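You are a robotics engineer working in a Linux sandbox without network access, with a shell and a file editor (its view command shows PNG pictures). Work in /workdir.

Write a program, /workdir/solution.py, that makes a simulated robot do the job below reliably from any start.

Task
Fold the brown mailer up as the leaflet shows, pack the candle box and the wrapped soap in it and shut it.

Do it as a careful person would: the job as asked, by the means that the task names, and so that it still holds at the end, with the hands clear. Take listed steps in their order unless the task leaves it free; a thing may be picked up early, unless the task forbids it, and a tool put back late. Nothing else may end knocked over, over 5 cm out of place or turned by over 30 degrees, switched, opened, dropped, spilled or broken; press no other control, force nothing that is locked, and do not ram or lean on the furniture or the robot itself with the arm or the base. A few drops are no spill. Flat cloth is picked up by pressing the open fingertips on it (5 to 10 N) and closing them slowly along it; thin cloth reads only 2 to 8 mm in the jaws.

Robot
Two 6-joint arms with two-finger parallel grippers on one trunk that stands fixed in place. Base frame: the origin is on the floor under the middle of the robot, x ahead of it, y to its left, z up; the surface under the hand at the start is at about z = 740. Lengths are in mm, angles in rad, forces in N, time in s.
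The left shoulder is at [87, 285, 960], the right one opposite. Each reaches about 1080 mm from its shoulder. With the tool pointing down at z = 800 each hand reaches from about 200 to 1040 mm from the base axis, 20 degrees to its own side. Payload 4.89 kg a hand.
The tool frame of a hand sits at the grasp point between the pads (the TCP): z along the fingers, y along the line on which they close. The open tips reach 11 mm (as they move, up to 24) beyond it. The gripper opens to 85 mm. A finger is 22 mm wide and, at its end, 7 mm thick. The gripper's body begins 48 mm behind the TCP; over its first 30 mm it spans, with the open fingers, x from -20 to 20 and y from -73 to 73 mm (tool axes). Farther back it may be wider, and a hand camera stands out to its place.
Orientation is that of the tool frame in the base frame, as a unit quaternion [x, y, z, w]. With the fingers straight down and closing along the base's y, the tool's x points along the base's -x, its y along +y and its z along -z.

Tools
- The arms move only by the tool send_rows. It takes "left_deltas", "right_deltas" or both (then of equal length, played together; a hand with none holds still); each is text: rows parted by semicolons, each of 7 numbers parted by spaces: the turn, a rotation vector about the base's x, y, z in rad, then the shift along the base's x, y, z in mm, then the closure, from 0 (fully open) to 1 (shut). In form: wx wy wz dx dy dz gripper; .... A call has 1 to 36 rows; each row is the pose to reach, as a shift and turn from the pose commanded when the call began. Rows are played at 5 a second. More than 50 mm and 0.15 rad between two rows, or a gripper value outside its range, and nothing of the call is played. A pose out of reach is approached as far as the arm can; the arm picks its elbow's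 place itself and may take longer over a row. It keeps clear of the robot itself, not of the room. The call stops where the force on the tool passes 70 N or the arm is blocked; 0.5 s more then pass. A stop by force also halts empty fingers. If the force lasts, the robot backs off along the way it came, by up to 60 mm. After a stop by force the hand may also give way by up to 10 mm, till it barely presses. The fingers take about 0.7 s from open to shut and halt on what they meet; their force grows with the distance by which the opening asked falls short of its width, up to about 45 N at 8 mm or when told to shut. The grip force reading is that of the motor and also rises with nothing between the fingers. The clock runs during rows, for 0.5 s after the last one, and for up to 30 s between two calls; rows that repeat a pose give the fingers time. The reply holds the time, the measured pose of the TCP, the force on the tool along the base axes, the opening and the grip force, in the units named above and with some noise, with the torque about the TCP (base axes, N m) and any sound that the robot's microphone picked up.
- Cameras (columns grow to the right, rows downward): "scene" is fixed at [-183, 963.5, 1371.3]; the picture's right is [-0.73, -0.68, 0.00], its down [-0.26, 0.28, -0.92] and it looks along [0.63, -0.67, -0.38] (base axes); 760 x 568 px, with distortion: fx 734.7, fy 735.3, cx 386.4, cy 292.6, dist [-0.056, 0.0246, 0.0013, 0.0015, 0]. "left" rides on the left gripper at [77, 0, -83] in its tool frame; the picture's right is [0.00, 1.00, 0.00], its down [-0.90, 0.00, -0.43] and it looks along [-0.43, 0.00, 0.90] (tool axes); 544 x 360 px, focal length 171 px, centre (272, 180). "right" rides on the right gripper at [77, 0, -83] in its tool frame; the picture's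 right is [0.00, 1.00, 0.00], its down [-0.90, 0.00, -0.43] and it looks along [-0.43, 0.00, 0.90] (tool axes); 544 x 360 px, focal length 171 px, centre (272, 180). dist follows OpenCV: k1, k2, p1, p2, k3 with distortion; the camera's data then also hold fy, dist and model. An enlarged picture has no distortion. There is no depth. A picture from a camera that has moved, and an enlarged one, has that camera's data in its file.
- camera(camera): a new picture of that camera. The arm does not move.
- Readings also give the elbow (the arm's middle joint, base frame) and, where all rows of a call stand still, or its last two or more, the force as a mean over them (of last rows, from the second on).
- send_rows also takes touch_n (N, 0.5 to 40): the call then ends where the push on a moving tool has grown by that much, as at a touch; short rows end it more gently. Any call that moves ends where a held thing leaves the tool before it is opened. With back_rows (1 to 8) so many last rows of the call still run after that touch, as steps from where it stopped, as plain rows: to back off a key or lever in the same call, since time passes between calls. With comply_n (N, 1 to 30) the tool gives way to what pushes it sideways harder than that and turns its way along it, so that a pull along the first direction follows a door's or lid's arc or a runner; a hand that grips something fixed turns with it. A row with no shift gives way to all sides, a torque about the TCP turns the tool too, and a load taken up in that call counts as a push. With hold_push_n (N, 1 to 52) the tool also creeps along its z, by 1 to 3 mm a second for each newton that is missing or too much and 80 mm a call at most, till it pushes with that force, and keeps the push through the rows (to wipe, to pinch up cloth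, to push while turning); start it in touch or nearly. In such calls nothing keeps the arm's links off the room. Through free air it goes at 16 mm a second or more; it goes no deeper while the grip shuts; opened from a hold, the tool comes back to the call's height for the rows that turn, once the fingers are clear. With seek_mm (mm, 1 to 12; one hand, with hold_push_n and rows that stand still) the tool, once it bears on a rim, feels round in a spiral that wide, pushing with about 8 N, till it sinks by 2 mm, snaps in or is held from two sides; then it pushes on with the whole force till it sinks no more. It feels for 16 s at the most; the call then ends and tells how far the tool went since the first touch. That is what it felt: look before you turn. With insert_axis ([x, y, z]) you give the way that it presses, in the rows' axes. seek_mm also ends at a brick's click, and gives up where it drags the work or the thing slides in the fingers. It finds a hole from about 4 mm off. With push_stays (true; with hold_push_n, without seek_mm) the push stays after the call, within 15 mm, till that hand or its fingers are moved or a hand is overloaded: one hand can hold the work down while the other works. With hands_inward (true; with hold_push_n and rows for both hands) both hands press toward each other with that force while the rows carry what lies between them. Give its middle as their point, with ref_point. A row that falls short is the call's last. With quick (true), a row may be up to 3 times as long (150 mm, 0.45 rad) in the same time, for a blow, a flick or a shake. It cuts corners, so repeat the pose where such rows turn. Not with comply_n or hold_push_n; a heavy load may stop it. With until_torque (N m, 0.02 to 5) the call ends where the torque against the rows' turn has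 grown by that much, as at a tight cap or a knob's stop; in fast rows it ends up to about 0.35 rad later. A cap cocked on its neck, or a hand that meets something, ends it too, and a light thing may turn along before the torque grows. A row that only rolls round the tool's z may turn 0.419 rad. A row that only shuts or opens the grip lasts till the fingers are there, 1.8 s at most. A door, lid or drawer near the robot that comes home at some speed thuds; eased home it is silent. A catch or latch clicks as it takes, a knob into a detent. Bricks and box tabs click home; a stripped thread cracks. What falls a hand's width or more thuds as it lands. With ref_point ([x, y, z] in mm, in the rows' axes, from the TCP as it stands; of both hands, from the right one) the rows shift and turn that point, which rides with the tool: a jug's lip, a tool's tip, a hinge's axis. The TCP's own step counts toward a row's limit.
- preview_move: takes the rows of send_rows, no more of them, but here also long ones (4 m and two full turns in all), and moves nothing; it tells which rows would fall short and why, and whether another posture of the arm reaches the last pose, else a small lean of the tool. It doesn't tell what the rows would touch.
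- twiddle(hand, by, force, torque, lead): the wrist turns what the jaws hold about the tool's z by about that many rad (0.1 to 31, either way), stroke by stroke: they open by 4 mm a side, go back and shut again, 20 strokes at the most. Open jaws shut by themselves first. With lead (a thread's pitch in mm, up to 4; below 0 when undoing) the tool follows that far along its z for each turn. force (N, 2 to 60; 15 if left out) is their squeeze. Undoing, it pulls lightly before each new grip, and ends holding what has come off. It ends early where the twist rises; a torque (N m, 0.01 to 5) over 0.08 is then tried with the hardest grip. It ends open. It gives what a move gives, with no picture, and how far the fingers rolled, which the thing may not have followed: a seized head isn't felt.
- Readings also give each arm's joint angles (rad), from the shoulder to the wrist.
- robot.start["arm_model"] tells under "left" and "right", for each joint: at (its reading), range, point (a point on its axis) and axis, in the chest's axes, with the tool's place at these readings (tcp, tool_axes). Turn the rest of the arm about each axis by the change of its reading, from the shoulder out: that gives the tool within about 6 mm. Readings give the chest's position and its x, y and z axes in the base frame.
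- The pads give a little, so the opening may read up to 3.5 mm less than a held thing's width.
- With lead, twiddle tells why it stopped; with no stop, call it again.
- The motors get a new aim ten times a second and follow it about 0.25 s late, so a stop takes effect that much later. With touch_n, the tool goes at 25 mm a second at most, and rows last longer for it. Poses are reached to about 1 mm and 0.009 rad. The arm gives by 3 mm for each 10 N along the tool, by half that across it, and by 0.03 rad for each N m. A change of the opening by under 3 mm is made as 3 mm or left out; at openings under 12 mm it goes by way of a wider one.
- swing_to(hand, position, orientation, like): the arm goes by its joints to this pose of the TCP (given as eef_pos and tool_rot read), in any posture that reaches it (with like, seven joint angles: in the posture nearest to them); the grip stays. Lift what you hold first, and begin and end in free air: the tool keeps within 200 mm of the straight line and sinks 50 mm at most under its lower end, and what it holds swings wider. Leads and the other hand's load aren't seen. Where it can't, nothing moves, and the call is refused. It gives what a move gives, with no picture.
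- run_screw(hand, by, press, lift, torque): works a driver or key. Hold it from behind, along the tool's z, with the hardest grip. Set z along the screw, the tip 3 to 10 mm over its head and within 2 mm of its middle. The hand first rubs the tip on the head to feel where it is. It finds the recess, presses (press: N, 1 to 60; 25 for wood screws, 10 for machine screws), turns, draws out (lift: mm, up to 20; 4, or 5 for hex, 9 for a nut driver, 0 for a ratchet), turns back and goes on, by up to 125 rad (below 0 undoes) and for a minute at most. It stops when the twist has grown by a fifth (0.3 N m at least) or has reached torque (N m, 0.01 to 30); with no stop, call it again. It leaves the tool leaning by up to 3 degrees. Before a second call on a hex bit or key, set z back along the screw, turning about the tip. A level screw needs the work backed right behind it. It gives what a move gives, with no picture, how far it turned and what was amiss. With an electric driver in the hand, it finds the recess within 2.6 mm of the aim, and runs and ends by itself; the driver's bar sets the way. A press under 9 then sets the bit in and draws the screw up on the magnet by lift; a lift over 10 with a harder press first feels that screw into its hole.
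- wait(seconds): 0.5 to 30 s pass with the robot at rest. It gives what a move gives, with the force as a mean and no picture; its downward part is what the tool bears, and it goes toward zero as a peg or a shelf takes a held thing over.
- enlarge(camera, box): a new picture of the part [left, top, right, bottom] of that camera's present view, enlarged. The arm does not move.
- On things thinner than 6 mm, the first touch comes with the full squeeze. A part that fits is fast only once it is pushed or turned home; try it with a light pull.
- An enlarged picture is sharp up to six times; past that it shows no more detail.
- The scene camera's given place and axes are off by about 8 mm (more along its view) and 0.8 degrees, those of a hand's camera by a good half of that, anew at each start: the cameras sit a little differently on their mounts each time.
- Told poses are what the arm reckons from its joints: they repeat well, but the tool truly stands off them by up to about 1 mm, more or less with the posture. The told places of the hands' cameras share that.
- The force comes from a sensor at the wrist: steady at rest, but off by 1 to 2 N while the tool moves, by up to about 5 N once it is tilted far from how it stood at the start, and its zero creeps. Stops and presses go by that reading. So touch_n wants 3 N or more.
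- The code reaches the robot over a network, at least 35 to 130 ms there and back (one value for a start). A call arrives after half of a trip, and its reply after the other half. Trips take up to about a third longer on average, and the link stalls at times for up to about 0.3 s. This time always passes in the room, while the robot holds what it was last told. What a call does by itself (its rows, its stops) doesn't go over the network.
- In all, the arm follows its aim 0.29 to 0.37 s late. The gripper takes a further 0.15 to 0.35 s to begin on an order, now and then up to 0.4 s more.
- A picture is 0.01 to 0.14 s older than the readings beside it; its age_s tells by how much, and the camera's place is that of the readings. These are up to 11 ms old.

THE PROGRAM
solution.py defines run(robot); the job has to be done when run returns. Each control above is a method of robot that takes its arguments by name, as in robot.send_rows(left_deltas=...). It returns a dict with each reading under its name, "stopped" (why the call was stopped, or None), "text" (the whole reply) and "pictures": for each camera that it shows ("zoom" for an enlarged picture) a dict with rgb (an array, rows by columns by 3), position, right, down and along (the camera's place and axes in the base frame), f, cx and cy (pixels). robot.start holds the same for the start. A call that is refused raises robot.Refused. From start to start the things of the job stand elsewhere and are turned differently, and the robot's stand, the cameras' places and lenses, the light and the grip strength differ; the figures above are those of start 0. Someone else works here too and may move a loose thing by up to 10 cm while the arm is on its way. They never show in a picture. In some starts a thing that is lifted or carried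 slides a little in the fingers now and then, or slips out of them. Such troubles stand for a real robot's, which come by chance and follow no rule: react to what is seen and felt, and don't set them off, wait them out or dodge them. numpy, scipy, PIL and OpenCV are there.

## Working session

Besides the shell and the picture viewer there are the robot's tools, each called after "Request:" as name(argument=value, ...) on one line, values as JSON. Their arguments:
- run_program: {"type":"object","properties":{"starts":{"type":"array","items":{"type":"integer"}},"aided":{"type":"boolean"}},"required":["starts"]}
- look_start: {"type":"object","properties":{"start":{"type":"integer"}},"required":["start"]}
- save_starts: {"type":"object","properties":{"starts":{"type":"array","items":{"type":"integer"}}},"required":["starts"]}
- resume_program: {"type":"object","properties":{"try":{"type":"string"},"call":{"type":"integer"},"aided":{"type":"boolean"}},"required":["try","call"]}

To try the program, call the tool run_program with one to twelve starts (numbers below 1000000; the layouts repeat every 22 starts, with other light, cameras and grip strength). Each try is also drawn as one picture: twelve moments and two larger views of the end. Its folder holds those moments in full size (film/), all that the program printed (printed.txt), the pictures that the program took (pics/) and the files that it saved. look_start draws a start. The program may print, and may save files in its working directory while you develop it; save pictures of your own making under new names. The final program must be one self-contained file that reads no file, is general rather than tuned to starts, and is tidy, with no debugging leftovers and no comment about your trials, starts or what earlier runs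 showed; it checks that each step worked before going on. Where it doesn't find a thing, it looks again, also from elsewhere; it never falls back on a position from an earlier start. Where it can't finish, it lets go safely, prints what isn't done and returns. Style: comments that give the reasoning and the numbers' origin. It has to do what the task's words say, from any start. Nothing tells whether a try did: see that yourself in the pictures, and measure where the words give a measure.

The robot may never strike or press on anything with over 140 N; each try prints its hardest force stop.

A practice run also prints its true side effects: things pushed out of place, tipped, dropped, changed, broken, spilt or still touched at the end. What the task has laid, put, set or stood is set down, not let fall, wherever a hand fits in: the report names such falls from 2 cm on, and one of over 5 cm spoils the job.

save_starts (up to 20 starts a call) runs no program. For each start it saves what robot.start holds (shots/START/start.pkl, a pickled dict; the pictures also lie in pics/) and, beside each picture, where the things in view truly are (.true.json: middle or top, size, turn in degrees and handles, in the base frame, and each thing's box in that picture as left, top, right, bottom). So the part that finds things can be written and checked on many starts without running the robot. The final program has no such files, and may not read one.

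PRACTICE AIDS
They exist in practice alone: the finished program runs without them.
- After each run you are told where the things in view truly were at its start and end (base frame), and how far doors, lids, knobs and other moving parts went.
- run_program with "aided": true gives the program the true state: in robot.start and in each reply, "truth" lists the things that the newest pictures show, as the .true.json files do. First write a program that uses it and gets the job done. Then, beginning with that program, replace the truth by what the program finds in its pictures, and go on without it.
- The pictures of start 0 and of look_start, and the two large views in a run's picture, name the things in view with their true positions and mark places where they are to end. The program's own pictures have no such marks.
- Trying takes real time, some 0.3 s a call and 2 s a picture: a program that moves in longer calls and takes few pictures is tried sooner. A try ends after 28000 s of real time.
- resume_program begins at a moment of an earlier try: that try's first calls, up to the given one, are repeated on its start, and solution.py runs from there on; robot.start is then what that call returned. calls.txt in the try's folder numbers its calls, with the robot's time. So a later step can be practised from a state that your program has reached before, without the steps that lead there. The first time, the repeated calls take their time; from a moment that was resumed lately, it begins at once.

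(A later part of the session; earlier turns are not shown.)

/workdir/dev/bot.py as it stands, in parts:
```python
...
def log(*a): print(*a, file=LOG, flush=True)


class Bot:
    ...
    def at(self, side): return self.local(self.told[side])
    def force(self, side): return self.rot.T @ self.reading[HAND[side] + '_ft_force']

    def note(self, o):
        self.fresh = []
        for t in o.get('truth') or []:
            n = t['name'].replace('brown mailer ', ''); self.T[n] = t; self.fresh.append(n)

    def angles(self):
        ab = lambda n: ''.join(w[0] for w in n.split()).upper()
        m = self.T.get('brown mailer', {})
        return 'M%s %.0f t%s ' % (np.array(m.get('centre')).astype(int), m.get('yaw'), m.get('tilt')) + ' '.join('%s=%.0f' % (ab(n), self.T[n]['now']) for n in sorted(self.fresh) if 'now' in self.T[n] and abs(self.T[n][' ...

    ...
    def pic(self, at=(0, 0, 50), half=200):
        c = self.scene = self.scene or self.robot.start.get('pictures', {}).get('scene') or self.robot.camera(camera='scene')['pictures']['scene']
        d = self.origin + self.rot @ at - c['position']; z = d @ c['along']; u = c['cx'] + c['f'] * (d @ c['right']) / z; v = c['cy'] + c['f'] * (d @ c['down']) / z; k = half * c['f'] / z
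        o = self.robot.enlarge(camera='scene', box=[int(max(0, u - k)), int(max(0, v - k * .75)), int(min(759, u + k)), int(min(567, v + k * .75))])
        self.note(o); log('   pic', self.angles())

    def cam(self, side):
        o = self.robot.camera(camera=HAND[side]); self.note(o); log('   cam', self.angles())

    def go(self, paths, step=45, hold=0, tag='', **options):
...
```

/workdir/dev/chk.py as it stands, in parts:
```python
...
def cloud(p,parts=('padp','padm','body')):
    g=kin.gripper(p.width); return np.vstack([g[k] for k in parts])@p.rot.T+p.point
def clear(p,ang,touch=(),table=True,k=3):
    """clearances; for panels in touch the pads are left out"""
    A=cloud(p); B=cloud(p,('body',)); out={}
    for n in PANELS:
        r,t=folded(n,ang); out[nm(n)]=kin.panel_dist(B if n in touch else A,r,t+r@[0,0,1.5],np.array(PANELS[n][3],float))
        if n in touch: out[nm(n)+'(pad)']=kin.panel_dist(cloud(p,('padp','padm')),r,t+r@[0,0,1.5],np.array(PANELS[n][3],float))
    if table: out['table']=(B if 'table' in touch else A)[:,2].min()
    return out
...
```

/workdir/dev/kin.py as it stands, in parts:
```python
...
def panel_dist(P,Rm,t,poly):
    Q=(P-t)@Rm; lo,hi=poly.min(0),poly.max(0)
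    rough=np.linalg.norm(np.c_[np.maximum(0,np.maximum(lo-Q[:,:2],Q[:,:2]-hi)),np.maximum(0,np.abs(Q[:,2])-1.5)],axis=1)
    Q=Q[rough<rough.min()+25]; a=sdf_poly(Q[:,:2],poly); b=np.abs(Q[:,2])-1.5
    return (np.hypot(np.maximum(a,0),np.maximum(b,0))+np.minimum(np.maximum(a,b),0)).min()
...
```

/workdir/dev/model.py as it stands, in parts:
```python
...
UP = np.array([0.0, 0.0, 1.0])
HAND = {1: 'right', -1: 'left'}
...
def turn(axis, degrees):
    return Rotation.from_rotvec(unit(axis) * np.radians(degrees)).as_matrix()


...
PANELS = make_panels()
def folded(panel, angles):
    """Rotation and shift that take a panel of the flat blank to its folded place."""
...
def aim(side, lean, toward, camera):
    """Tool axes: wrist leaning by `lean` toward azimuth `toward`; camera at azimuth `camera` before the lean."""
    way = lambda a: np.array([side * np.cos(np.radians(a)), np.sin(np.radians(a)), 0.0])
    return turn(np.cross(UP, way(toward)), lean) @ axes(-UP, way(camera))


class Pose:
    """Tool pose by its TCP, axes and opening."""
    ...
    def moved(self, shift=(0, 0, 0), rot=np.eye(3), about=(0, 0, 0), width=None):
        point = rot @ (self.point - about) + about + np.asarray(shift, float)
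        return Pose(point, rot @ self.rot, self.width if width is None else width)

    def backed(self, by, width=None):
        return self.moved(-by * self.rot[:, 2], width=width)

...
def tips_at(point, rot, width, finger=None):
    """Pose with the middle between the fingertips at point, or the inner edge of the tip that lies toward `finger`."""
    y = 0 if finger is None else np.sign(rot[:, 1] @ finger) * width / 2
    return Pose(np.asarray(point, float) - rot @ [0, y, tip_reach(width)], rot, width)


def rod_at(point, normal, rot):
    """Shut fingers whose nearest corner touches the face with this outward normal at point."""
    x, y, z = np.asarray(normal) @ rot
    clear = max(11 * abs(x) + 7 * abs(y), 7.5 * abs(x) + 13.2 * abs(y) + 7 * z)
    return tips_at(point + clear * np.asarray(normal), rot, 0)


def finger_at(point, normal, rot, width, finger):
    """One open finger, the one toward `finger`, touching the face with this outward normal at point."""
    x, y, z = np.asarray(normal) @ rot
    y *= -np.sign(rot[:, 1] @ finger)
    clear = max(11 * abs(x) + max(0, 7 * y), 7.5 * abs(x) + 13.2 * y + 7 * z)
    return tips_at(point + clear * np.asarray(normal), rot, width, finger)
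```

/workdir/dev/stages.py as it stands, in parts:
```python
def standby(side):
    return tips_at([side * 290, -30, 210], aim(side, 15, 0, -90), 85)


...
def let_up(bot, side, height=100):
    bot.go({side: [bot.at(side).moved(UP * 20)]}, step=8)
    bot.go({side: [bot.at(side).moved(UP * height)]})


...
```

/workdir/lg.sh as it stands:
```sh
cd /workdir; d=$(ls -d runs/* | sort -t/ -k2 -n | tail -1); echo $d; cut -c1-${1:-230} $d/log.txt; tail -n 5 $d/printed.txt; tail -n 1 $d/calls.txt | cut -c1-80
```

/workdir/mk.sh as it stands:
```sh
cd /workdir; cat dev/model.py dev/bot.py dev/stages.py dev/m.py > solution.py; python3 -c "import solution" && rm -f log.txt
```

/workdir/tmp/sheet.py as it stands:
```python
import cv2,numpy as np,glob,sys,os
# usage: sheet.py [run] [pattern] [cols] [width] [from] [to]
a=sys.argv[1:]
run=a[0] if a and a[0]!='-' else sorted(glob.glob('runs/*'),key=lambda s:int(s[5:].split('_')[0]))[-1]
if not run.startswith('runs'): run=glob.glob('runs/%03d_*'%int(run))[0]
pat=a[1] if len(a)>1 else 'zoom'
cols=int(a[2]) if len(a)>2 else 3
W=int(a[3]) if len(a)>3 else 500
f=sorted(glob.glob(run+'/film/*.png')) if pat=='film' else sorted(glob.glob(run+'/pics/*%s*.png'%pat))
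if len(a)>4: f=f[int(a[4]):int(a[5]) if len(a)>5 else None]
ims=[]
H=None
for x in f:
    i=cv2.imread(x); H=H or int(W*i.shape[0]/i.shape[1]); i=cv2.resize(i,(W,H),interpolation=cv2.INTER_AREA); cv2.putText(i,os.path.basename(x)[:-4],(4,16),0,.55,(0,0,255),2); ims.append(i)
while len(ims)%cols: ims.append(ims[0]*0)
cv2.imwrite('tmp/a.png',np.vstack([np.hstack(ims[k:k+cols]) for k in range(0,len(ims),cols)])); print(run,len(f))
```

```bash
cd /workdir; grep -n " 27[0-5]\." runs/029_start2/calls.txt | cut -c1-50
cat > dev/m.py <<'E'


def run(robot):
    bot = Bot(robot); bot.origin, bot.rot = np.array([563., 2.5, 740]), turn(UP, -89)
    side = 1; rot = aim(1, 0, 0, -90)
    bot.go({side: [tips_at([side * 104.9, -8, 20], rot, w) for w in (10, 0)]}, step=1.5, hold=6, tag='squeeze')
    for z in (14, 8, 2):
        bot.go({side: [tips_at([side * 104.9, -8, z], rot, 0)]}, step=2, hold=4, tag='down')
    bot.cam(1)
    bot.go({side: [tips_at([side * 104.9, -8, 14], rot, 0)]}, step=2, hold=1, tag='up')
    bot.go({side: [bot.at(side).moved(width=40)]}, hold=3, tag='open'); bot.cam(side)
    bot.go({side: [bot.at(side).backed(90)]}, tag='off')
E
sh mk.sh
```

```text
105:105 270.9 s send_rows
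106:106 273.4 s send_rows
107:107 275.1 s send_rows
108:108 275.2 s camera
```

Request:
resume_program(try="029_start2", call=106, aided=true)

```text
start 2: the program ran to its end; ended at 295 s after 9 calls; force stops 0; side effects: farm mailer left front ear is still touched; farm mailer lid is still touched; farm mailer left back ear is still touched; picture: runs/030_start2/film.png
truly, at the start (base frame, mm): brown mailer middle [634.0, -88.0, 741.0], turned -100.0 degrees; candle box middle [610.0, 306.0, 749.0], turned 125.0 degrees; brown mailer inside top [638.0, -89.0, 743.0], turned -100.0 degrees; wrapped soap middle [623.0, -494.0, 750.0], turned 11.0 degrees; brown mailer left front ear middle [567.0, 59.0, 741.0], turned to -0.0 degrees (shut 90.0, open 0.0); brown mailer right inner wall middle [597.0, -294.0, 741.0], turned to 0.0 degrees (shut 90.0, open 0.0); brown mailer right wall top middle [603.0, -260.0, 741.0], turned to 0.0 degrees (shut 90.0, open 0.0); brown mailer right front ear middle [520.0, -202.0, 741.0], turned to -0.0 degrees (shut 90.0, open 0.0); brown mailer right outer wall middle [609.0, -226.0, 741.0], turned to 0.0 degrees (shut 90.0, open 0.0); brown mailer left wall top middle [665.0, 84.0, 741.0], turned to 0.0 degrees (shut 90.0, open 0.0); brown mailer left outer wall middle [658.0, 50.0, 741.0], turned to 0.0 degrees (shut 90.0, open 0.0); brown mailer left inner wall middle [671.0, 118.0, 741.0], turned to 0.0 degrees (shut 90.0, open 0.0); brown mailer front wall middle [542.0, -72.0, 741.0], turned to 0.0 degrees (shut 90.0, open 0.0); brown mailer right back ear middle [701.0, -234.0, 741.0], turned to 0.0 degrees (shut 90.0, open 0.0); brown mailer left back ear middle [747.0, 26.0, 741.0], turned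 to 0.0 degrees (shut 90.0, open 0.0); brown mailer back wall middle [726.0, -104.0, 741.0], turned to -0.0 degrees (shut 90.0, open 0.0)
truly, at the end (base frame, mm): brown mailer middle [563.0, 3.0, 742.0], turned -89.0 degrees; candle box middle [611.0, 306.0, 749.0], turned 126.0 degrees; brown mailer inside top [567.0, 3.0, 743.0], turned -89.0 degrees; wrapped soap middle [623.0, -494.0, 750.0], turned 11.0 degrees; brown mailer left back ear middle [595.0, 111.0, 771.0], turned to 85.3 degrees (shut 90.0, open 0.0); brown mailer left front ear middle [528.0, 110.0, 771.0], turned to 85.2 degrees (shut 90.0, open 0.0); brown mailer right inner wall middle [565.0, -114.0, 806.0], turned to 66.1 degrees (shut 90.0, open 0.0); brown mailer left outer wall middle [561.0, 143.0, 742.0], turned to 0.3 degrees (shut 90.0, open 0.0); brown mailer right lid wing middle [629.0, -116.0, 866.0], turned to -1.5 degrees (shut 90.0, open 0.0); brown mailer left lid wing middle [626.0, 124.0, 865.0], turned to -1.4 degrees (shut 90.0, open 0.0); brown mailer left wall top middle [561.0, 178.0, 742.0], turned to -0.3 degrees (shut 90.0, open 0.0); brown mailer right front ear middle [531.0, -103.0, 771.0], turned to 88.2 degrees (shut 90.0, open 0.0); brown mailer right outer wall middle [565.0, -125.0, 767.0], turned to 51.1 degrees (shut 90.0, open 0.0); brown mailer right back ear middle [598.0, -102.0, 771.0], turned to 88.1 degrees (shut 90.0, open 0.0); brown mailer left inner wall middle [560.0, 212.0, 742.0], turned to 0.2 degrees (shut 90.0, open 0.0); brown mailer lid middle [627.0, 4.0, 865.0], turned to -5.2 degrees (shut 90.0, open 0.0)
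truly, parts that move: brown mailer left front ear turns from 90 (shut) to 0 (open) degrees: -0 at the start, -0 to 85.8 on the way, 85.2 at the end; brown mailer right inner wall turns from 90 (shut) to 0 (open) degrees: 0 at the start, 0 to 110.8 on the way, 66.1 at the end; brown mailer right wall top turns from 90 (shut) to 0 (open) degrees: 0 at the start, 0 to 89.8 on the way, 47.7 at the end; brown mailer right front ear turns from 90 (shut) to 0 (open) degrees: -0 at the start, -0 to 89.6 on the way, 88.2 at the end; brown mailer right outer wall turns from 90 (shut) to 0 (open) degrees: 0 at the start, 0 to 90 on the way, 51.1 at the end; brown mailer left wall top turns from 90 (shut) to 0 (open) degrees: 0 at the start, -0.3 to 0 on the way, -0.3 at the end; brown mailer left outer wall turns from 90 (shut) to 0 (open) degrees: 0 at the start, 0 to 0.6 on the way, 0.3 at the end; brown mailer left inner wall turns from 90 (shut) to 0 (open) degrees: 0 at the start, 0 to 0.3 on the way, 0.2 at the end
```

```bash
cd /workdir; sh lg.sh | grep -v cam
```

```text
runs/030_start2
squeeze   281 r[105.  -8.  20.] F[1. 1. 0.] T[-10.   1.   1.] w9 g18 (18)  M[563   3 742] -89 t0 FW=91 LBE=85 LFE=85 RBE=90 RFE=90 RIW=111 ROW=90 RWT=69
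down      284 r[105.  -8.  20.] F[ 2. -2. 14.] T[-22.  -4.   3.] w9 g17 (20)  M[563   3 741] -89 t0 FW=91 LBE=86 LFE=85 RBE=90 RFE=90 RIW=111 ROW=90 RWT=69
down      286 r[105.  -8.  18.] F[ 3. -5. 25.] T[-17. -11.   4.] w9 g18 (19)  M[563   3 741] -89 t0 FW=91 LBE=86 LFE=85 RBE=90 RFE=90 RIW=111 ROW=90 RWT=69
down      288 r[105.  -7.  14.] F[ 3. -2. 25.] T[39.  3.  2.] w9 g45 (19)  M[564   3 741] -89 t0 FW=91 LBE=86 LFE=85 RBE=90 RFE=90 RIW=110 ROW=90 RWT=70
up        290 r[105.  -8.  14.] F[0. 0. 0.] T[11. -0. -5.] w9 g46 (20)  M[563   3 742] -89 t0 FW=91 LBE=86 LFE=86 RBE=90 RFE=90 RIW=111 ROW=90 RWT=69
open      293 r[105.  -9.  16.] F[0. 1. 1.] T[-7. 10.  2.] w40 g0 (18)  M[563   3 742] -89 t0 FW=91 LBE=86 LFE=85 RBE=90 RFE=90 RIW=94 ROW=89 RWT=68
off       295 r[104.  -7. 105.] F[ 0. -0. -0.] T[-1.  8.  0.] w40 g0 (21)  M[563   3 742] -89 t0 LBE=85 LFE=85 L=-5 RBE=88 RFE=88 RIW=66 ROW=51 RWT=48
115 295.4 s send_rows
```

```bash
cd /workdir; python3 - <<'E'
s=open('dev/bot.py').read()
s=s.replace('''    def cam(self, side):''','''    def close(self, side, at, half):
        c = self.robot.camera(camera=HAND[side])['pictures'][HAND[side]]
        d = self.origin + self.rot @ at - c['position']; z = d @ c['along']; u = c['cx'] + c['f'] * (d @ c['right']) / z; v = c['cy'] + c['f'] * (d @ c['down']) / z; k = half * c['f'] / z
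        o = self.robot.enlarge(camera=HAND[side], box=[int(max(0, u - k)), int(max(0, v - k * .66)), int(min(543, u + k)), int(min(359, v + k * .66))])
        self.note(o); log('   cam', self.angles())

    def cam(self, side):''')
open('dev/bot.py','w').write(s)
E
cat > dev/m.py <<'E'


def run(robot):
    bot = Bot(robot); bot.origin, bot.rot = np.array([563., 2.5, 740]), turn(UP, -89)
    side = 1; rot = aim(1, 0, 0, -90)
    let_up(bot, -1, 60)
    bot.go({-1: [tips_at([-60, -5, 110], aim(-1, 45, 0, 0), 40)]}, tag='look')
    bot.close(-1, (100, 25, 8), 35)
    bot.pic((100, 0, 20), 70)
    bot.go({side: [bot.at(side).moved(width=14)]}, hold=4, tag='open'); bot.close(-1, (100, 25, 8), 35)
    bot.go({side: [bot.at(side).moved(width=22)]}, hold=4, tag='open'); bot.close(-1, (100, 25, 8), 35)
E
sh mk.sh
```

```text
(no output)
```

Request:
resume_program(try="030_start2", call=107, aided=true)

```text
start 2: the program ran to its end; ended at 291 s after 13 calls; force stops 0; side effects: farm mailer right side is still touched; farm mailer right inner is still touched; picture: runs/031_start2/film.png
truly, at the start (base frame, mm): brown mailer middle [634.0, -88.0, 741.0], turned -100.0 degrees; candle box middle [610.0, 306.0, 749.0], turned 125.0 degrees; brown mailer inside top [638.0, -89.0, 743.0], turned -100.0 degrees; wrapped soap middle [623.0, -494.0, 750.0], turned 11.0 degrees; brown mailer left front ear middle [567.0, 59.0, 741.0], turned to -0.0 degrees (shut 90.0, open 0.0); brown mailer right inner wall middle [597.0, -294.0, 741.0], turned to 0.0 degrees (shut 90.0, open 0.0); brown mailer right wall top middle [603.0, -260.0, 741.0], turned to 0.0 degrees (shut 90.0, open 0.0); brown mailer right front ear middle [520.0, -202.0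, 741.0], turned to -0.0 degrees (shut 90.0, open 0.0); brown mailer right outer wall middle [609.0, -226.0, 741.0], turned to 0.0 degrees (shut 90.0, open 0.0); brown mailer left wall top middle [665.0, 84.0, 741.0], turned to 0.0 degrees (shut 90.0, open 0.0); brown mailer left outer wall middle [658.0, 50.0, 741.0], turned to 0.0 degrees (shut 90.0, open 0.0); brown mailer left inner wall middle [671.0, 118.0, 741.0], turned to 0.0 degrees (shut 90.0, open 0.0); brown mailer front wall middle [542.0, -72.0, 741.0], turned to 0.0 degrees (shut 90.0, open 0.0); brown mailer right back ear middle [701.0, -234.0, 741.0], turned to 0.0 degrees (shut 90.0, open 0.0); brown mailer left back ear middle [747.0, 26.0, 741.0], turned to 0.0 degrees (shut 90.0, open 0.0); brown mailer back wall middle [726.0, -104.0, 741.0], turned to -0.0 degrees (shut 90.0, open 0.0)
truly, at the end (base frame, mm): brown mailer middle [564.0, -3.0, 741.0], turned -89.0 degrees; candle box middle [611.0, 306.0, 749.0], turned 126.0 degrees; brown mailer inside top [568.0, -3.0, 743.0], turned -89.0 degrees; wrapped soap middle [623.0, -494.0, 750.0], turned 11.0 degrees; brown mailer right inner wall middle [566.0, -97.0, 777.0], turned to 96.4 degrees (shut 90.0, open 0.0); brown mailer right outer wall middle [566.0, -112.0, 773.0], turned to 89.0 degrees (shut 90.0, open 0.0); brown mailer right wall top middle [566.0, -109.0, 806.0], turned to 68.3 degrees (shut 90.0, open 0.0); brown mailer right front ear middle [528.0, -109.0, 775.0], turned to 89.4 degrees (shut 90.0, open 0.0); brown mailer right back ear middle [604.0, -107.0, 775.0], turned to 89.4 degrees (shut 90.0, open 0.0); brown mailer left front ear middle [523.0, 104.0, 775.0], turned to 83.6 degrees (shut 90.0, open 0.0);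 brown mailer left lid wing middle [640.0, 119.0, 864.0], turned to -1.5 degrees (shut 90.0, open 0.0); brown mailer left back ear middle [600.0, 105.0, 775.0], turned to 84.5 degrees (shut 90.0, open 0.0); brown mailer front wall middle [498.0, -4.0, 773.0], turned to 82.6 degrees (shut 90.0, open 0.0); brown mailer lid middle [642.0, -1.0, 863.0], turned to -1.1 degrees (shut 90.0, open 0.0); brown mailer right lid wing middle [645.0, -122.0, 864.0], turned to -1.4 degrees (shut 90.0, open 0.0); brown mailer back wall middle [629.0, -2.0, 773.0], turned to 82.6 degrees (shut 90.0, open 0.0)
truly, parts that move: brown mailer left front ear turns from 90 (shut) to 0 (open) degrees: -0 at the start, -0 to 85.4 on the way, 83.6 at the end; brown mailer right inner wall turns from 90 (shut) to 0 (open) degrees: 0 at the start, 0 to 111.2 on the way, 96.4 at the end; brown mailer right wall top turns from 90 (shut) to 0 (open) degrees: 0 at the start, 0 to 85.7 on the way, 68.3 at the end; brown mailer right front ear turns from 90 (shut) to 0 (open) degrees: -0 at the start, -0 to 89.6 on the way, 89.4 at the end; brown mailer right outer wall turns from 90 (shut) to 0 (open) degrees: 0 at the start, 0 to 90 on the way, 89 at the end; brown mailer left wall top turns from 90 (shut) to 0 (open) degrees: 0 at the start, -0.3 to 0 on the way, -0.3 at the end; brown mailer left outer wall turns from 90 (shut) to 0 (open) degrees: 0 at the start, 0 to 0.3 on the way, 0.3 at the end; brown mailer left inner wall turns from 90 (shut) to 0 (open) degrees: 0 at the start, 0 to 0.2 on the way, 0.2 at the end
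```

```bash
cd /workdir; sh lg.sh | grep -v cam; python3 tmp/sheet.py - zoom 2 640 1
```

```text
runs/031_start2
look      286 l[-61.  -7. 102.] F[-2. -0. -2.] T[ -5. -46.  -3.] w41 g0 (1)  M[564   3 742] -89 t0 BW=91 FW=91 LBE=85 LFE=84 RIW=111 ROW=90 RWT=69
   pic M[564   3 742] -89 t0 BW=91 FW=91 LBE=85 LFE=84 RBE=90 RFE=90 RIW=111 ROW=90 RWT=69
open      288 r[105.  -8.  19.] F[-0.  0.  0.] T[-2. -6.  2.] w15 g1 (-2)  M[564   0 741] -89 t0 BW=91 FW=83 LBE=85 LFE=84 RBE=90 RFE=90 RIW=104 ROW=90 RWT=69
open      291 r[105.  -8.  20.] F[0. 0. 0.] T[-3.  5.  2.] w22 g1 (-2)  M[564  -3 742] -89 t0 BW=83 FW=83 LBE=84 LFE=84 RBE=89 RFE=89 RIW=96 ROW=89 RWT=68
120 290.8 s enlarge
runs/031_start2 3
```

View /workdir/tmp/a.png

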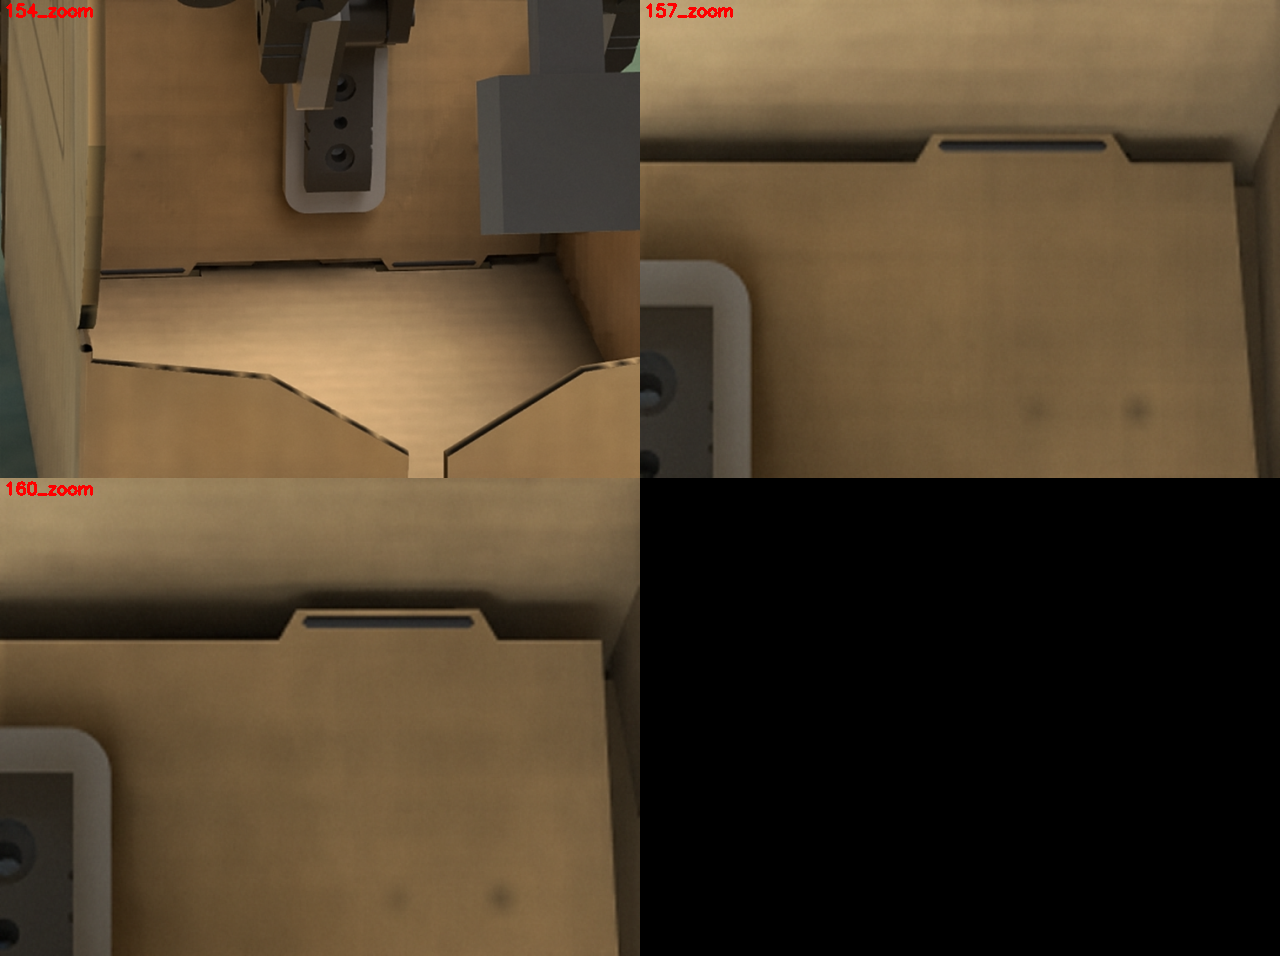

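```bash
cd /workdir
sed -n 1,200p dev/kin.py | head -80
cat > tmp/s1.py <<'E'
import sys; sys.path.insert(0,'/workdir/dev')
from chk import *
from scipy.spatial import cKDTree
import itertools
ang={'front':90,'back':90}
for s in (1,-1):
    for e in ('front ear','back ear'): ang[e,s]=90
ang.update({('outer',1):90,('top',1):75,('inner',1):105})
res=[]
SQ=[]
for y0,lean in itertools.product((-30,-15,0,15),(0,15,25,35)):
    p=tips_at([104.9,y0,25],aim(1,lean,-90,-90),9.5); c=clear(p,ang,touch=[('outer',1),('inner',1),('top',1),('front ear',1),('back ear',1)])
    m=min(v for k,v in c.items() if 'pad' not in k and k[-1]!='R' or k=='wingR')
    print(y0,lean,round(m),min((k for k in c if 'pad' not in k and k[-1]!='R'),key=c.get))
    if m>7: SQ.append((y0,lean,m,cKDTree(cloud(p))))
for y,lean,tw,cam in itertools.product((-45,-30,20,30,40),(15,25,35,45),(0,-20,-40,-60,-90),(-90,-45,0,45,180)):
    rot=aim(-1,lean,tw,cam); p=rod_at(np.array([105,y,68.]),UP,rot); c=clear(p,ang,touch=[('top',1),('outer',1),('inner',1)])
    m=min(v for k,v in c.items() if 'pad' not in k and 'ear' not in k); 
    if m<5: continue
    C=cloud(p)
    for y0,l0,m0,T in SQ:
        res.append((round(min(m,m0,T.query(C)[0].min())),y0,l0,y,lean,tw,cam))
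res.sort(key=lambda r:-r[0]+r[4]/10); print(*res[:25],sep='\n')
E
python3 tmp/s1.py
```

```text
"""Offline models: arm kinematics, gripper point cloud, mailer panels."""
import numpy as np, pickle, cv2
from scipy.spatial.transform import Rotation as R
AM=pickle.load(open('/workdir/shots/0/start.pkl','rb'))['arm_model']; J=[0,1,3,4,5,6]; CH=np.array([0,0,960.])
def rot(a,t):
    K=np.array([[0,-a[2],a[1]],[a[2],0,-a[0]],[-a[1],a[0],0]]); return np.eye(3)+np.sin(t)*K+(1-np.cos(t))*K@K
class Arm:
    def __init__(s,h):
        m=AM[h]; s.q0=np.array(m['at'])[J]; s.P=np.array(m['point'])[J]+CH; s.A=np.array(m['axis'])[J]; s.A/=np.linalg.norm(s.A,axis=1)[:,None]
        s.tcp=np.array(m['tcp'])+CH; s.Rt=R.from_matrix(np.array(m['tool_axes']).T).as_matrix(); s.rng=np.array(m['range'])[J]; s.q=s.q0.copy()
    def fk(s,q):
        Rm=np.eye(3); t=np.zeros(3); P=[]; A=[]
        for i in range(6):
            P.append(Rm@s.P[i]+t); A.append(Rm@s.A[i]); r=rot(s.A[i],q[i]-s.q0[i]); t=t+Rm@(s.P[i]-r@s.P[i]); Rm=Rm@r
        return Rm@s.tcp+t,Rm@s.Rt,np.array(P),np.array(A)
    def ik(s,p,Rm,q=None,n=40):
        q=(s.q if q is None else q).copy()
        for _ in range(n):
            t,r,P,A=s.fk(q); e=np.r_[(p-t)/300,R.from_matrix(Rm@r.T).as_rotvec()]
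            if np.abs(e).max()<3e-4: break
            Jm=np.r_[np.cross(A,t-P).T/300,A.T]; dq=np.linalg.solve(Jm.T@Jm+1e-4*np.eye(6),Jm.T@e); dq*=min(1,.3/np.abs(dq).max())
            q=np.clip(q+dq,s.rng[:,0],s.rng[:,1])
        s.q=q; return q,np.linalg.norm(e)*300
    def caps(s,q):
        t,r,P,A=s.fk(q); z=r[:,2]; wc=t-242*z; u=A[1]*np.sign(A[1]@(P[1]-P[0])); w2=P[4]
        return [(P[1],P[2]+u*((P[1]-P[2])@u),58),(P[2],P[3],42),(P[3]-u*45,w2,42),(w2-(wc-w2)*.5,wc,42),(wc-z*50,t-100*z,42)]
def segd(a,b,c,d):
    A=a+np.linspace(0,1,14)[:,None]*(b-a); v=d-c; k=np.clip((A-c)@v/(v@v),0,1); return np.linalg.norm(A-c-k[:,None]*v,axis=1).min()
def box(c,h,n=5.):
    g=[np.linspace(-x,x,max(2,int(np.ceil(2*x/n))+1)) for x in h]; P=np.stack(np.meshgrid(*g,indexing='ij'),-1).reshape(-1,3)
    return P[(np.abs(np.abs(P)-h)<1e-6).any(1)]+c
def link(a,b,hx,ht):
    a,b=np.array(a),np.array(b); L=np.linalg.norm(b-a); u=(b-a)/L; P=box([0,0,0],np.array([hx,ht,L/2+ht*.7]),6)
    return np.c_[P[:,0],(a+b)/2+P[:,2:3]*u+P[:,1:2]*np.array([u[1],-u[0]])]
def cyl(r,z0,z1):
    a,z=np.meshgrid(np.linspace(0,2*np.pi,30),np.arange(z0,z1+1,7.)); return np.c_[r*np.cos(a).ravel(),r*np.sin(a).ravel(),z.ravel()]
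_G={}
def gripper(w):
    w=round(w)
    if w not in _G:
        dz=np.sqrt(57.5**2-(w/2-5.5)**2)-44; an=0.8*(1-w/85); T=138.4
        D=np.array([30.6,54.9-T]); E=D+rot([0,0,1],an)[:2,:2]@[31.5,-3.8]; F=np.array([w/2+25.7,98.4-T+dz]); S=np.array([w/2+7.7,104.9-T+dz])
        pad=np.r_[box([0,w/2+3.5,11+dz-18.75],np.array([11,3.5,18.75]),3.5),box([0,w/2+10,4+dz-17],np.array([7.5,3.2,17]),4)]
        lk=np.r_[link(D,E,10,6),link(E,F,12,5.5),link([13.2,60.9-T],S,19.5,5),link(F,S,13,6)]
        m=np.array([1,-1,1]); ca=rot([0,1,0],-0.444)
        body=np.r_[lk,lk*m,box([0,0,-63],np.array([18,28,15]),6),cyl(38,-200,-80),box([0,0,-16],np.array([17,17,17]),6)@ca.T+[77,0,-83],box([60,0,-112],np.array([22,7,8]),7),box([-50,0,-112],np.array([12,21,22]),7)]
        _G[w]=dict(padp=pad,padm=pad*m,body=body)
    return _G[w]
def sdf_poly(Q,poly):
    a=poly; b=np.roll(poly,-1,0); v=b-a; d=Q[:,None]-a; k=np.clip((d*v).sum(2)/(v*v).sum(1),0,1); dist=np.linalg.norm(d-k[...,None]*v,axis=2).min(1)
    c=((a[:,1]>Q[:,1:2])!=(b[:,1]>Q[:,1:2]))&(Q[:,:1]<v[:,0]*(Q[:,1:2]-a[:,1])/(v[:,1]+1e-12)+a[:,0]); return np.where(c.sum(1)%2,-dist,dist)
def panel_dist(P,Rm,t,poly):
    Q=(P-t)@Rm; lo,hi=poly.min(0),poly.max(0)
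    rough=np.linalg.norm(np.c_[np.maximum(0,np.maximum(lo-Q[:,:2],Q[:,:2]-hi)),np.maximum(0,np.abs(Q[:,2])-1.5)],axis=1)
    Q=Q[rough<rough.min()+25]; a=sdf_poly(Q[:,:2],poly); b=np.abs(Q[:,2])-1.5
    return (np.hypot(np.maximum(a,0),np.maximum(b,0))+np.minimum(np.maximum(a,b),0)).min()
if __name__=='__main__':
    for h,q,p in (('left',[0.29,0.881,0.77,2.066,1.688,0.265],[899.5,60.2,1020.1]),('right',[-0.251,-0.091,1.922,1.831,1.571,-0.251],[519.9,-400,1040.3])):
        a=Arm(h); print(a.fk(np.array(q))[0],p, a.caps(np.array(q)))
-30 0 11 front
-30 15 1 front
-30 25 -1 front
-30 35 -1 front
-15 0 13 lid
-15 15 14 front
-15 25 5 front
-15 35 -1 front
0 0 -1 lid
0 15 19 base
0 25 17 base
0 35 8 front
15 0 1 lid
15 15 15 lid
15 25 17 base
15 35 16 base
(1, 0, 35, -45, 15, 0, -90)
(1, 15, 15, -45, 15, 0, -90)
(1, 15, 35, -45, 15, 0, -45)
(1, -15, 0, -45, 15, 0, 0)
(1, 0, 35, -45, 15, 0, 0)
(1, 15, 15, -45, 15, 0, 0)
(1, -30, 0, -45, 15, 0, 45)
(1, -15, 0, -45, 15, 0, 45)
(1, 15, 15, -45, 15, 0, 45)
(1, 15, 25, -45, 15, 0, 45)
(1, 15, 35, -45, 15, 0, 45)
(1, -15, 0, -45, 15, 0, 180)
(1, 0, 35, -45, 15, 0, 180)
(1, 15, 15, -45, 15, 0, 180)
(1, 0, 35, -45, 15, -20, -90)
(1, 15, 15, -45, 15, -20, -90)
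(1, 0, 25, -45, 15, -20, -45)
(1, 15, 35, -45, 15, -20, -45)
(1, 0, 15, -45, 15, -20, 0)
(1, 0, 35, -45, 15, -20, 0)
(1, 15, 35, -45, 15, -20, 0)
(1, -15, 0, -45, 15, -20, 45)
(1, 0, 15, -45, 15, -20, 45)
(1, 15, 15, -45, 15, -20, 45)
(1, 0, 15, -45, 15, -20, 180)
```

```bash
cd /workdir; cat > tmp/s1.py <<'E'
import sys; sys.path.insert(0,'/workdir/dev')
from chk import *
from scipy.spatial import cKDTree
import itertools
ang={'front':91,'back':91,'lid':-4}
for s in (1,-1):
    for e in ('front ear','back ear'): ang[e,s]=90
ang.update({('outer',1):90,('top',1):75,('inner',1):105})
def near(P,names):
    o=[]
    for n in names:
        r,t=folded(n,ang); o.append(kin.panel_dist(P,r,t+r@[0,0,1.5],np.array(PANELS[n][3],float)))
    return min(o)
N=['front','back','lid',('wing',1)]
def score(v,verbose=False):
    y0,z0,l0,y,lean,tw,cam,w=v
    p=tips_at([104.9,y0,z0],aim(1,l0,-90,-90),9.5); rot=aim(-1,lean,tw,cam)
    q=rod_at(np.array([105,y,68.]),UP,rot) if w<15 else finger_at(np.array([107,y,68.]),UP,rot,w,[1,0,0])
    A,B=cloud(p)[::2],cloud(q)[::2]
    r=(near(A,N),near(B,N),near(cloud(q,('body',))[::2],[('inner',1),('outer',1),'base']),cKDTree(A).query(B,distance_upper_bound=40)[0].min())
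    if verbose: print(np.round(v),np.round(r))
    return min(r)-max(0,lean-35)*.15
lo=np.array([-35,20,0,-45,0,-120,-150,0]); hi=np.array([40,38,40,45,65,30,150,85])
rng=np.random.default_rng(int(sys.argv[1]))
V=lo+(hi-lo)*rng.random((1500,8)); V[::2,7]=0; S=np.array([score(v) for v in V])
for i in np.argsort(-S)[:7]:
    v,s=V[i],S[i]
    for k in range(250):
        u=np.clip(v+(hi-lo)*rng.normal(size=8)*.08*(1-k/280)*(rng.random(8)<.5),lo,hi); t=score(u)
        if t>s: v,s=u,t
    score(v,True)
E
(timeout 500 python3 tmp/s1.py 1 > tmp/o1 &  timeout 500 python3 tmp/s1.py 2 > tmp/o2; wait; cat tmp/o1 tmp/o2)
```

```text
[ -14.   28.   28.   -3.   38.   -1. -105.   39.] [ 6.  8. 41.  6.]
[ -31.   29.   11.   17.   32.  -17. -107.   48.] [ 8.  7. 41.  4.]
[ -29.   30.   17.   14.    2.  -63. -100.   33.] [ 5.  5. 43.  4.]
[ 5. 22. 38.  7. 40. -9. 18.  0.] [ 6.  6. 43.  6.]
[ -2.  35.  36.  37.  27. -23. 106.  12.] [10. 10. 42. 11.]
[  24.   25.   12.  -42.    0.  -69. -122.    2.] [ 5.  8. 41.  2.]
[  11.   32.   38.   41.   33.  -46. -117.   11.] [16.  8. 34.  3.]
[-13.  30.  35.  41.  36. -48.  -5.   0.] [ 3.  6. 34.  3.]
[ -2.  34.  36.  12.  14.  15. 113.   0.] [ 9.  9. 41.  9.]
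[ -13.   34.   27.   26.   23. -112.   79.    8.] [ 8. 16. 39.  2.]
[ -22.   32.   12.   39.   15.  -46. -122.   25.] [13.  3. 38.  3.]
[-30.  31.   9.  36.  33. -37. -95.  67.] [11.  6. 38.  3.]
[-35.  27.   7.  14.   0. -50. -92.   1.] [ 6.  5. 41.  3.]
[-17.  25.  24.   4.  17.  30.  81.   0.] [ 5.  5. 42.  5.]
```

```bash
cd /workdir; cat >> dev/stages.py <<'E'


def palm_on(side, x, height, width, lean=30):
    rot = aim(side, lean, -90, -90)
    return Pose([side * x, -20, height] - rot @ [19, 0, -48], rot, width)
E
cat > dev/m.py <<'E'


def run(robot):
    bot = Bot(robot); bot.origin, bot.rot = np.array([563., 2.5, 740]), turn(UP, -89)
    side = 1
    bot.go({side: [palm_on(side, 100, 74, 33)]}, step=5, tag='lean')
    bot.go({side: [palm_on(side, 104.9, 73, w) for w in (10, 0)]}, step=1.5, hold=4, tag='squeeze')
    for z in (66, 60, 55, 50, 46, 42):
        o = bot.go({side: [palm_on(side, 104.9, z, 0)]}, step=2, hold=3, tag='down')
        if bot.force(1)[2] > 60 or o['stopped']: break
    bot.cam(1)
    bot.go({side: [palm_on(side, 104.9, 68, 0)]}, step=4, hold=1, tag='up')
    bot.go({side: [bot.at(side).moved(width=40)]}, hold=3, tag='open'); bot.cam(side)
E
sh mk.sh
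```

```text
(no output)
```

Request:
resume_program(try="029_start2", call=106, aided=true)

```text
start 2: the program ran to its end; ended at 295 s after 12 calls; force stops 0; side effects: farm mailer left front ear is still touched; farm mailer lid is still touched; farm mailer left dust is still touched; farm mailer left back ear is still touched; picture: runs/032_start2/film.png
truly, at the start (base frame, mm): brown mailer middle [634.0, -88.0, 741.0], turned -100.0 degrees; candle box middle [610.0, 306.0, 749.0], turned 125.0 degrees; brown mailer inside top [638.0, -89.0, 743.0], turned -100.0 degrees; wrapped soap middle [623.0, -494.0, 750.0], turned 11.0 degrees; brown mailer left front ear middle [567.0, 59.0, 741.0], turned to -0.0 degrees (shut 90.0, open 0.0); brown mailer right inner wall middle [597.0, -294.0, 741.0], turned to 0.0 degrees (shut 90.0, open 0.0); brown mailer right wall top middle [603.0, -260.0, 741.0], turned to 0.0 degrees (shut 90.0, open 0.0); brown mailer right front ear middle [520.0, -202.0, 741.0], turned to -0.0 degrees (shut 90.0, open 0.0); brown mailer right outer wall middle [609.0, -226.0, 741.0], turned to 0.0 degrees (shut 90.0, open 0.0); brown mailer left wall top middle [665.0, 84.0, 741.0], turned to 0.0 degrees (shut 90.0, open 0.0); brown mailer left outer wall middle [658.0, 50.0, 741.0], turned to 0.0 degrees (shut 90.0, open 0.0); brown mailer left inner wall middle [671.0, 118.0, 741.0], turned to 0.0 degrees (shut 90.0, open 0.0); brown mailer front wall middle [542.0, -72.0, 741.0], turned to 0.0 degrees (shut 90.0, open 0.0); brown mailer right back ear middle [701.0, -234.0, 741.0], turned to 0.0 degrees (shut 90.0, open 0.0); brown mailer left back ear middle [747.0, 26.0, 741.0], turned to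 0.0 degrees (shut 90.0, open 0.0); brown mailer back wall middle [726.0, -104.0, 741.0], turned to -0.0 degrees (shut 90.0, open 0.0)
truly, at the end (base frame, mm): brown mailer middle [565.0, 2.0, 742.0], turned -88.0 degrees; candle box middle [611.0, 306.0, 749.0], turned 126.0 degrees; brown mailer inside top [569.0, 3.0, 743.0], turned -88.0 degrees; wrapped soap middle [623.0, -494.0, 750.0], turned 11.0 degrees; brown mailer right inner wall middle [568.0, -99.0, 775.0], turned to 101.1 degrees (shut 90.0, open 0.0); brown mailer right outer wall middle [568.0, -106.0, 773.0], turned to 89.9 degrees (shut 90.0, open 0.0); brown mailer right wall top middle [568.0, -102.0, 805.0], turned to 78.1 degrees (shut 90.0, open 0.0); brown mailer left front ear middle [528.0, 109.0, 771.0], turned to 85.0 degrees (shut 90.0, open 0.0); brown mailer left back ear middle [595.0, 110.0, 771.0], turned to 85.5 degrees (shut 90.0, open 0.0); brown mailer right front ear middle [535.0, -104.0, 771.0], turned to 89.6 degrees (shut 90.0, open 0.0); brown mailer left outer wall middle [561.0, 142.0, 742.0], turned to 0.4 degrees (shut 90.0, open 0.0); brown mailer left lid wing middle [626.0, 125.0, 865.0], turned to -1.6 degrees (shut 90.0, open 0.0); brown mailer left wall top middle [560.0, 177.0, 742.0], turned to -0.3 degrees (shut 90.0, open 0.0); brown mailer right lid wing middle [633.0, -116.0, 865.0], turned to -1.5 degrees (shut 90.0, open 0.0); brown mailer back wall middle [626.0, 4.0, 773.0], turned to 91.2 degrees (shut 90.0, open 0.0); brown mailer left inner wall middle [559.0, 212.0, 742.0], turned to 0.2 degrees (shut 90.0, open 0.0)
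truly, parts that move: brown mailer left front ear turns from 90 (shut) to 0 (open) degrees: -0 at the start, -0 to 85.4 on the way, 85 at the end; brown mailer right inner wall turns from 90 (shut) to 0 (open) degrees: 0 at the start, 0 to 111 on the way, 101.1 at the end; brown mailer right wall top turns from 90 (shut) to 0 (open) degrees: 0 at the start, 0 to 86.1 on the way, 78.1 at the end; brown mailer right front ear turns from 90 (shut) to 0 (open) degrees: -0 at the start, -0 to 89.6 on the way, 89.6 at the end; brown mailer right outer wall turns from 90 (shut) to 0 (open) degrees: 0 at the start, 0 to 90 on the way, 89.9 at the end; brown mailer left wall top turns from 90 (shut) to 0 (open) degrees: 0 at the start, -0.3 to 0 on the way, -0.3 at the end; brown mailer left outer wall turns from 90 (shut) to 0 (open) degrees: 0 at the start, 0 to 0.4 on the way, 0.4 at the end; brown mailer left inner wall turns from 90 (shut) to 0 (open) degrees: 0 at the start, 0 to 0.2 on the way, 0.2 at the end
```

```bash
cd /workdir; sh lg.sh | grep -v cam
```

```text
runs/032_start2
lean      276 r[100.  31.  22.] F[-1. -1.  1.] T[0. 6. 7.] w33 g1 (19)  M[565   3 741] -88 t0 BW=91 FW=91 LBE=85 LFE=84 LLW=-2 RIW=74 ROW=89 RWT=86
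squeeze   278 r[105.  32.  21.] F[-0.  1.  4.] T[-68. -16.  30.] w10 g38 (19)  M[565   2 741] -88 t0 BW=91 FW=91 LBE=85 LFE=84 LLW=-2 RIW=111 ROW=90 RWT=69
down      280 r[105.  32.  21.] F[ 2. -1. 19.] T[-39. -15.  32.] w10 g38 (19)  M[565   2 741] -88 t0 BW=91 FW=91 LBE=85 LFE=84 LLW=-2 RIW=111 ROW=90 RWT=69
down      282 r[105.  33.  21.] F[ 3. -4. 33.] T[-14. -22.  30.] w10 g38 (20)  M[565   2 741] -88 t0 BW=91 FW=91 LBE=85 LFE=84 LLW=-2 RIW=111 ROW=90 RWT=69
down      284 r[105.  33.  21.] F[ 5. -6. 43.] T[  6. -16.  35.] w10 g38 (20)  M[565   2 741] -88 t0 BW=91 FW=91 LBE=85 LFE=84 LLW=-2 RIW=111 ROW=90 RWT=70
down      286 r[105.  33.  21.] F[ 5. -7. 51.] T[ 25. -17.  35.] w10 g38 (20)  M[566   2 741] -88 t0 BW=91 FW=91 LBE=85 LFE=84 LLW=-2 RIW=110 ROW=90 RWT=70
down      288 r[105.  34.  17.] F[ 5. -7. 52.] T[ 45. -14.  39.] w10 g39 (20)  M[566   2 741] -88 t0 BW=91 FW=91 LBE=85 LFE=84 LLW=-2 RIW=109 ROW=90 RWT=71
down      290 r[105.  34.  13.] F[ 5. -5. 52.] T[ 44. -22.  39.] w10 g39 (20)  M[566   2 741] -88 t0 BW=91 FW=91 LBE=85 LFE=84 LLW=-2 RIW=104 ROW=90 RWT=76
up        292 r[105.  33.  14.] F[-1.  0.  0.] T[ 62. -19.  20.] w10 g38 (21)  M[565   3 742] -88 t0 BW=91 LBE=85 LFE=85 LLW=-2 RFE=90 RIW=102 ROW=90 RWT=78
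open      294 r[105.  31.  17.] F[-0.  0. -0.] T[-3. -1.  0.] w40 g0 (21)  M[565   2 742] -88 t0 BW=91 LBE=86 LFE=85 LLW=-2 RFE=90 RIW=101 ROW=90 RWT=78
```

```bash
cd /workdir; tail -n 3 runs/032_start2/calls.txt | cut -c1-40
cat > dev/m.py <<'E'


def run(robot):
    bot = Bot(robot); bot.origin, bot.rot = np.array([565., 2, 740]), turn(UP, -88.3)
    side = 1; rot = aim(1, 0, 0, -90)
    bot.go({side: [bot.at(side).backed(80), tips_at([105, -10, 85], rot, 0)]}, hold=3, tag='up')
    for z in (68, 65, 62, 59, 56, 53, 50, 47):
        o = bot.go({side: [tips_at([105, -10, z], rot, 0)]}, step=3, hold=2, tag='down')
        if bot.force(1)[2] > 55 or o['stopped']: break
    bot.go({side: [tips_at([105, -10, 85], rot, 0)]}, step=5, tag='up')
    let_up(bot, -1, 60)
    bot.go({s: [standby(s)] for s in HAND}, tag='done')
    bot.pic((100, 0, 20), 90)
E
sh mk.sh
```

```text
116 292.4 s send_rows
117 294.5 s send_rows
118 294.5 s camera
```

Request:
resume_program(try="032_start2", call=117, aided=true)

```text
start 2: the program ran to its end; ended at 319 s after 15 calls; force stops 0; side effects: none; picture: runs/033_start2/film.png
truly, at the start (base frame, mm): brown mailer middle [634.0, -88.0, 741.0], turned -100.0 degrees; candle box middle [610.0, 306.0, 749.0], turned 125.0 degrees; brown mailer inside top [638.0, -89.0, 743.0], turned -100.0 degrees; wrapped soap middle [623.0, -494.0, 750.0], turned 11.0 degrees; brown mailer left front ear middle [567.0, 59.0, 741.0], turned to -0.0 degrees (shut 90.0, open 0.0); brown mailer right inner wall middle [597.0, -294.0, 741.0], turned to 0.0 degrees (shut 90.0, open 0.0); brown mailer right wall top middle [603.0, -260.0, 741.0], turned to 0.0 degrees (shut 90.0, open 0.0); brown mailer right front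 ear middle [520.0, -202.0, 741.0], turned to -0.0 degrees (shut 90.0, open 0.0); brown mailer right outer wall middle [609.0, -226.0, 741.0], turned to 0.0 degrees (shut 90.0, open 0.0); brown mailer left wall top middle [665.0, 84.0, 741.0], turned to 0.0 degrees (shut 90.0, open 0.0); brown mailer left outer wall middle [658.0, 50.0, 741.0], turned to 0.0 degrees (shut 90.0, open 0.0); brown mailer left inner wall middle [671.0, 118.0, 741.0], turned to 0.0 degrees (shut 90.0, open 0.0); brown mailer front wall middle [542.0, -72.0, 741.0], turned to 0.0 degrees (shut 90.0, open 0.0); brown mailer right back ear middle [701.0, -234.0, 741.0], turned to 0.0 degrees (shut 90.0, open 0.0); brown mailer left back ear middle [747.0, 26.0, 741.0], turned to 0.0 degrees (shut 90.0, open 0.0); brown mailer back wall middle [726.0, -104.0, 741.0], turned to -0.0 degrees (shut 90.0, open 0.0)
truly, at the end (base frame, mm): brown mailer middle [566.0, 3.0, 741.0], turned -89.0 degrees; candle box middle [611.0, 306.0, 749.0], turned 126.0 degrees; brown mailer inside top [570.0, 3.0, 743.0], turned -89.0 degrees; wrapped soap middle [623.0, -494.0, 750.0], turned 11.0 degrees; brown mailer left lid wing middle [627.0, 125.0, 865.0], turned to -1.5 degrees (shut 90.0, open 0.0); brown mailer right lid wing middle [632.0, -116.0, 865.0], turned to -1.4 degrees (shut 90.0, open 0.0); brown mailer left inner wall middle [562.0, 212.0, 742.0], turned to 0.2 degrees (shut 90.0, open 0.0); brown mailer left wall top middle [562.0, 178.0, 742.0], turned to -0.3 degrees (shut 90.0, open 0.0); brown mailer right wall top middle [568.0, -102.0, 804.0], turned to 92.6 degrees (shut 90.0, open 0.0); brown mailer left front ear middle [530.0, 110.0, 771.0], turned to 83.7 degrees (shut 90.0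, open 0.0); brown mailer left outer wall middle [563.0, 143.0, 742.0], turned to 0.4 degrees (shut 90.0, open 0.0); brown mailer right outer wall middle [568.0, -105.0, 773.0], turned to 89.6 degrees (shut 90.0, open 0.0); brown mailer right front ear middle [535.0, -103.0, 771.0], turned to 89.6 degrees (shut 90.0, open 0.0); brown mailer left back ear middle [598.0, 111.0, 772.0], turned to 84.6 degrees (shut 90.0, open 0.0); brown mailer right inner wall middle [568.0, -98.0, 773.0], turned to 86.7 degrees (shut 90.0, open 0.0); brown mailer tuck flap middle [630.0, 4.0, 952.0], turned to 0.3 degrees (shut 90.0, open 0.0)
truly, parts that move: brown mailer left front ear turns from 90 (shut) to 0 (open) degrees: -0 at the start, -0 to 85.4 on the way, 83.7 at the end; brown mailer right inner wall turns from 90 (shut) to 0 (open) degrees: 0 at the start, 0 to 111 on the way, 86.7 at the end; brown mailer right wall top turns from 90 (shut) to 0 (open) degrees: 0 at the start, 0 to 93.6 on the way, 92.6 at the end; brown mailer right front ear turns from 90 (shut) to 0 (open) degrees: -0 at the start, -0 to 89.6 on the way, 89.6 at the end; brown mailer right outer wall turns from 90 (shut) to 0 (open) degrees: 0 at the start, 0 to 90.4 on the way, 89.6 at the end; brown mailer left wall top turns from 90 (shut) to 0 (open) degrees: 0 at the start, -0.3 to 0 on the way, -0.3 at the end; brown mailer left outer wall turns from 90 (shut) to 0 (open) degrees: 0 at the start, 0 to 0.4 on the way, 0.4 at the end; brown mailer left inner wall turns from 90 (shut) to 0 (open) degrees: 0 at the start, 0 to 0.2 on the way, 0.2 at the end
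```

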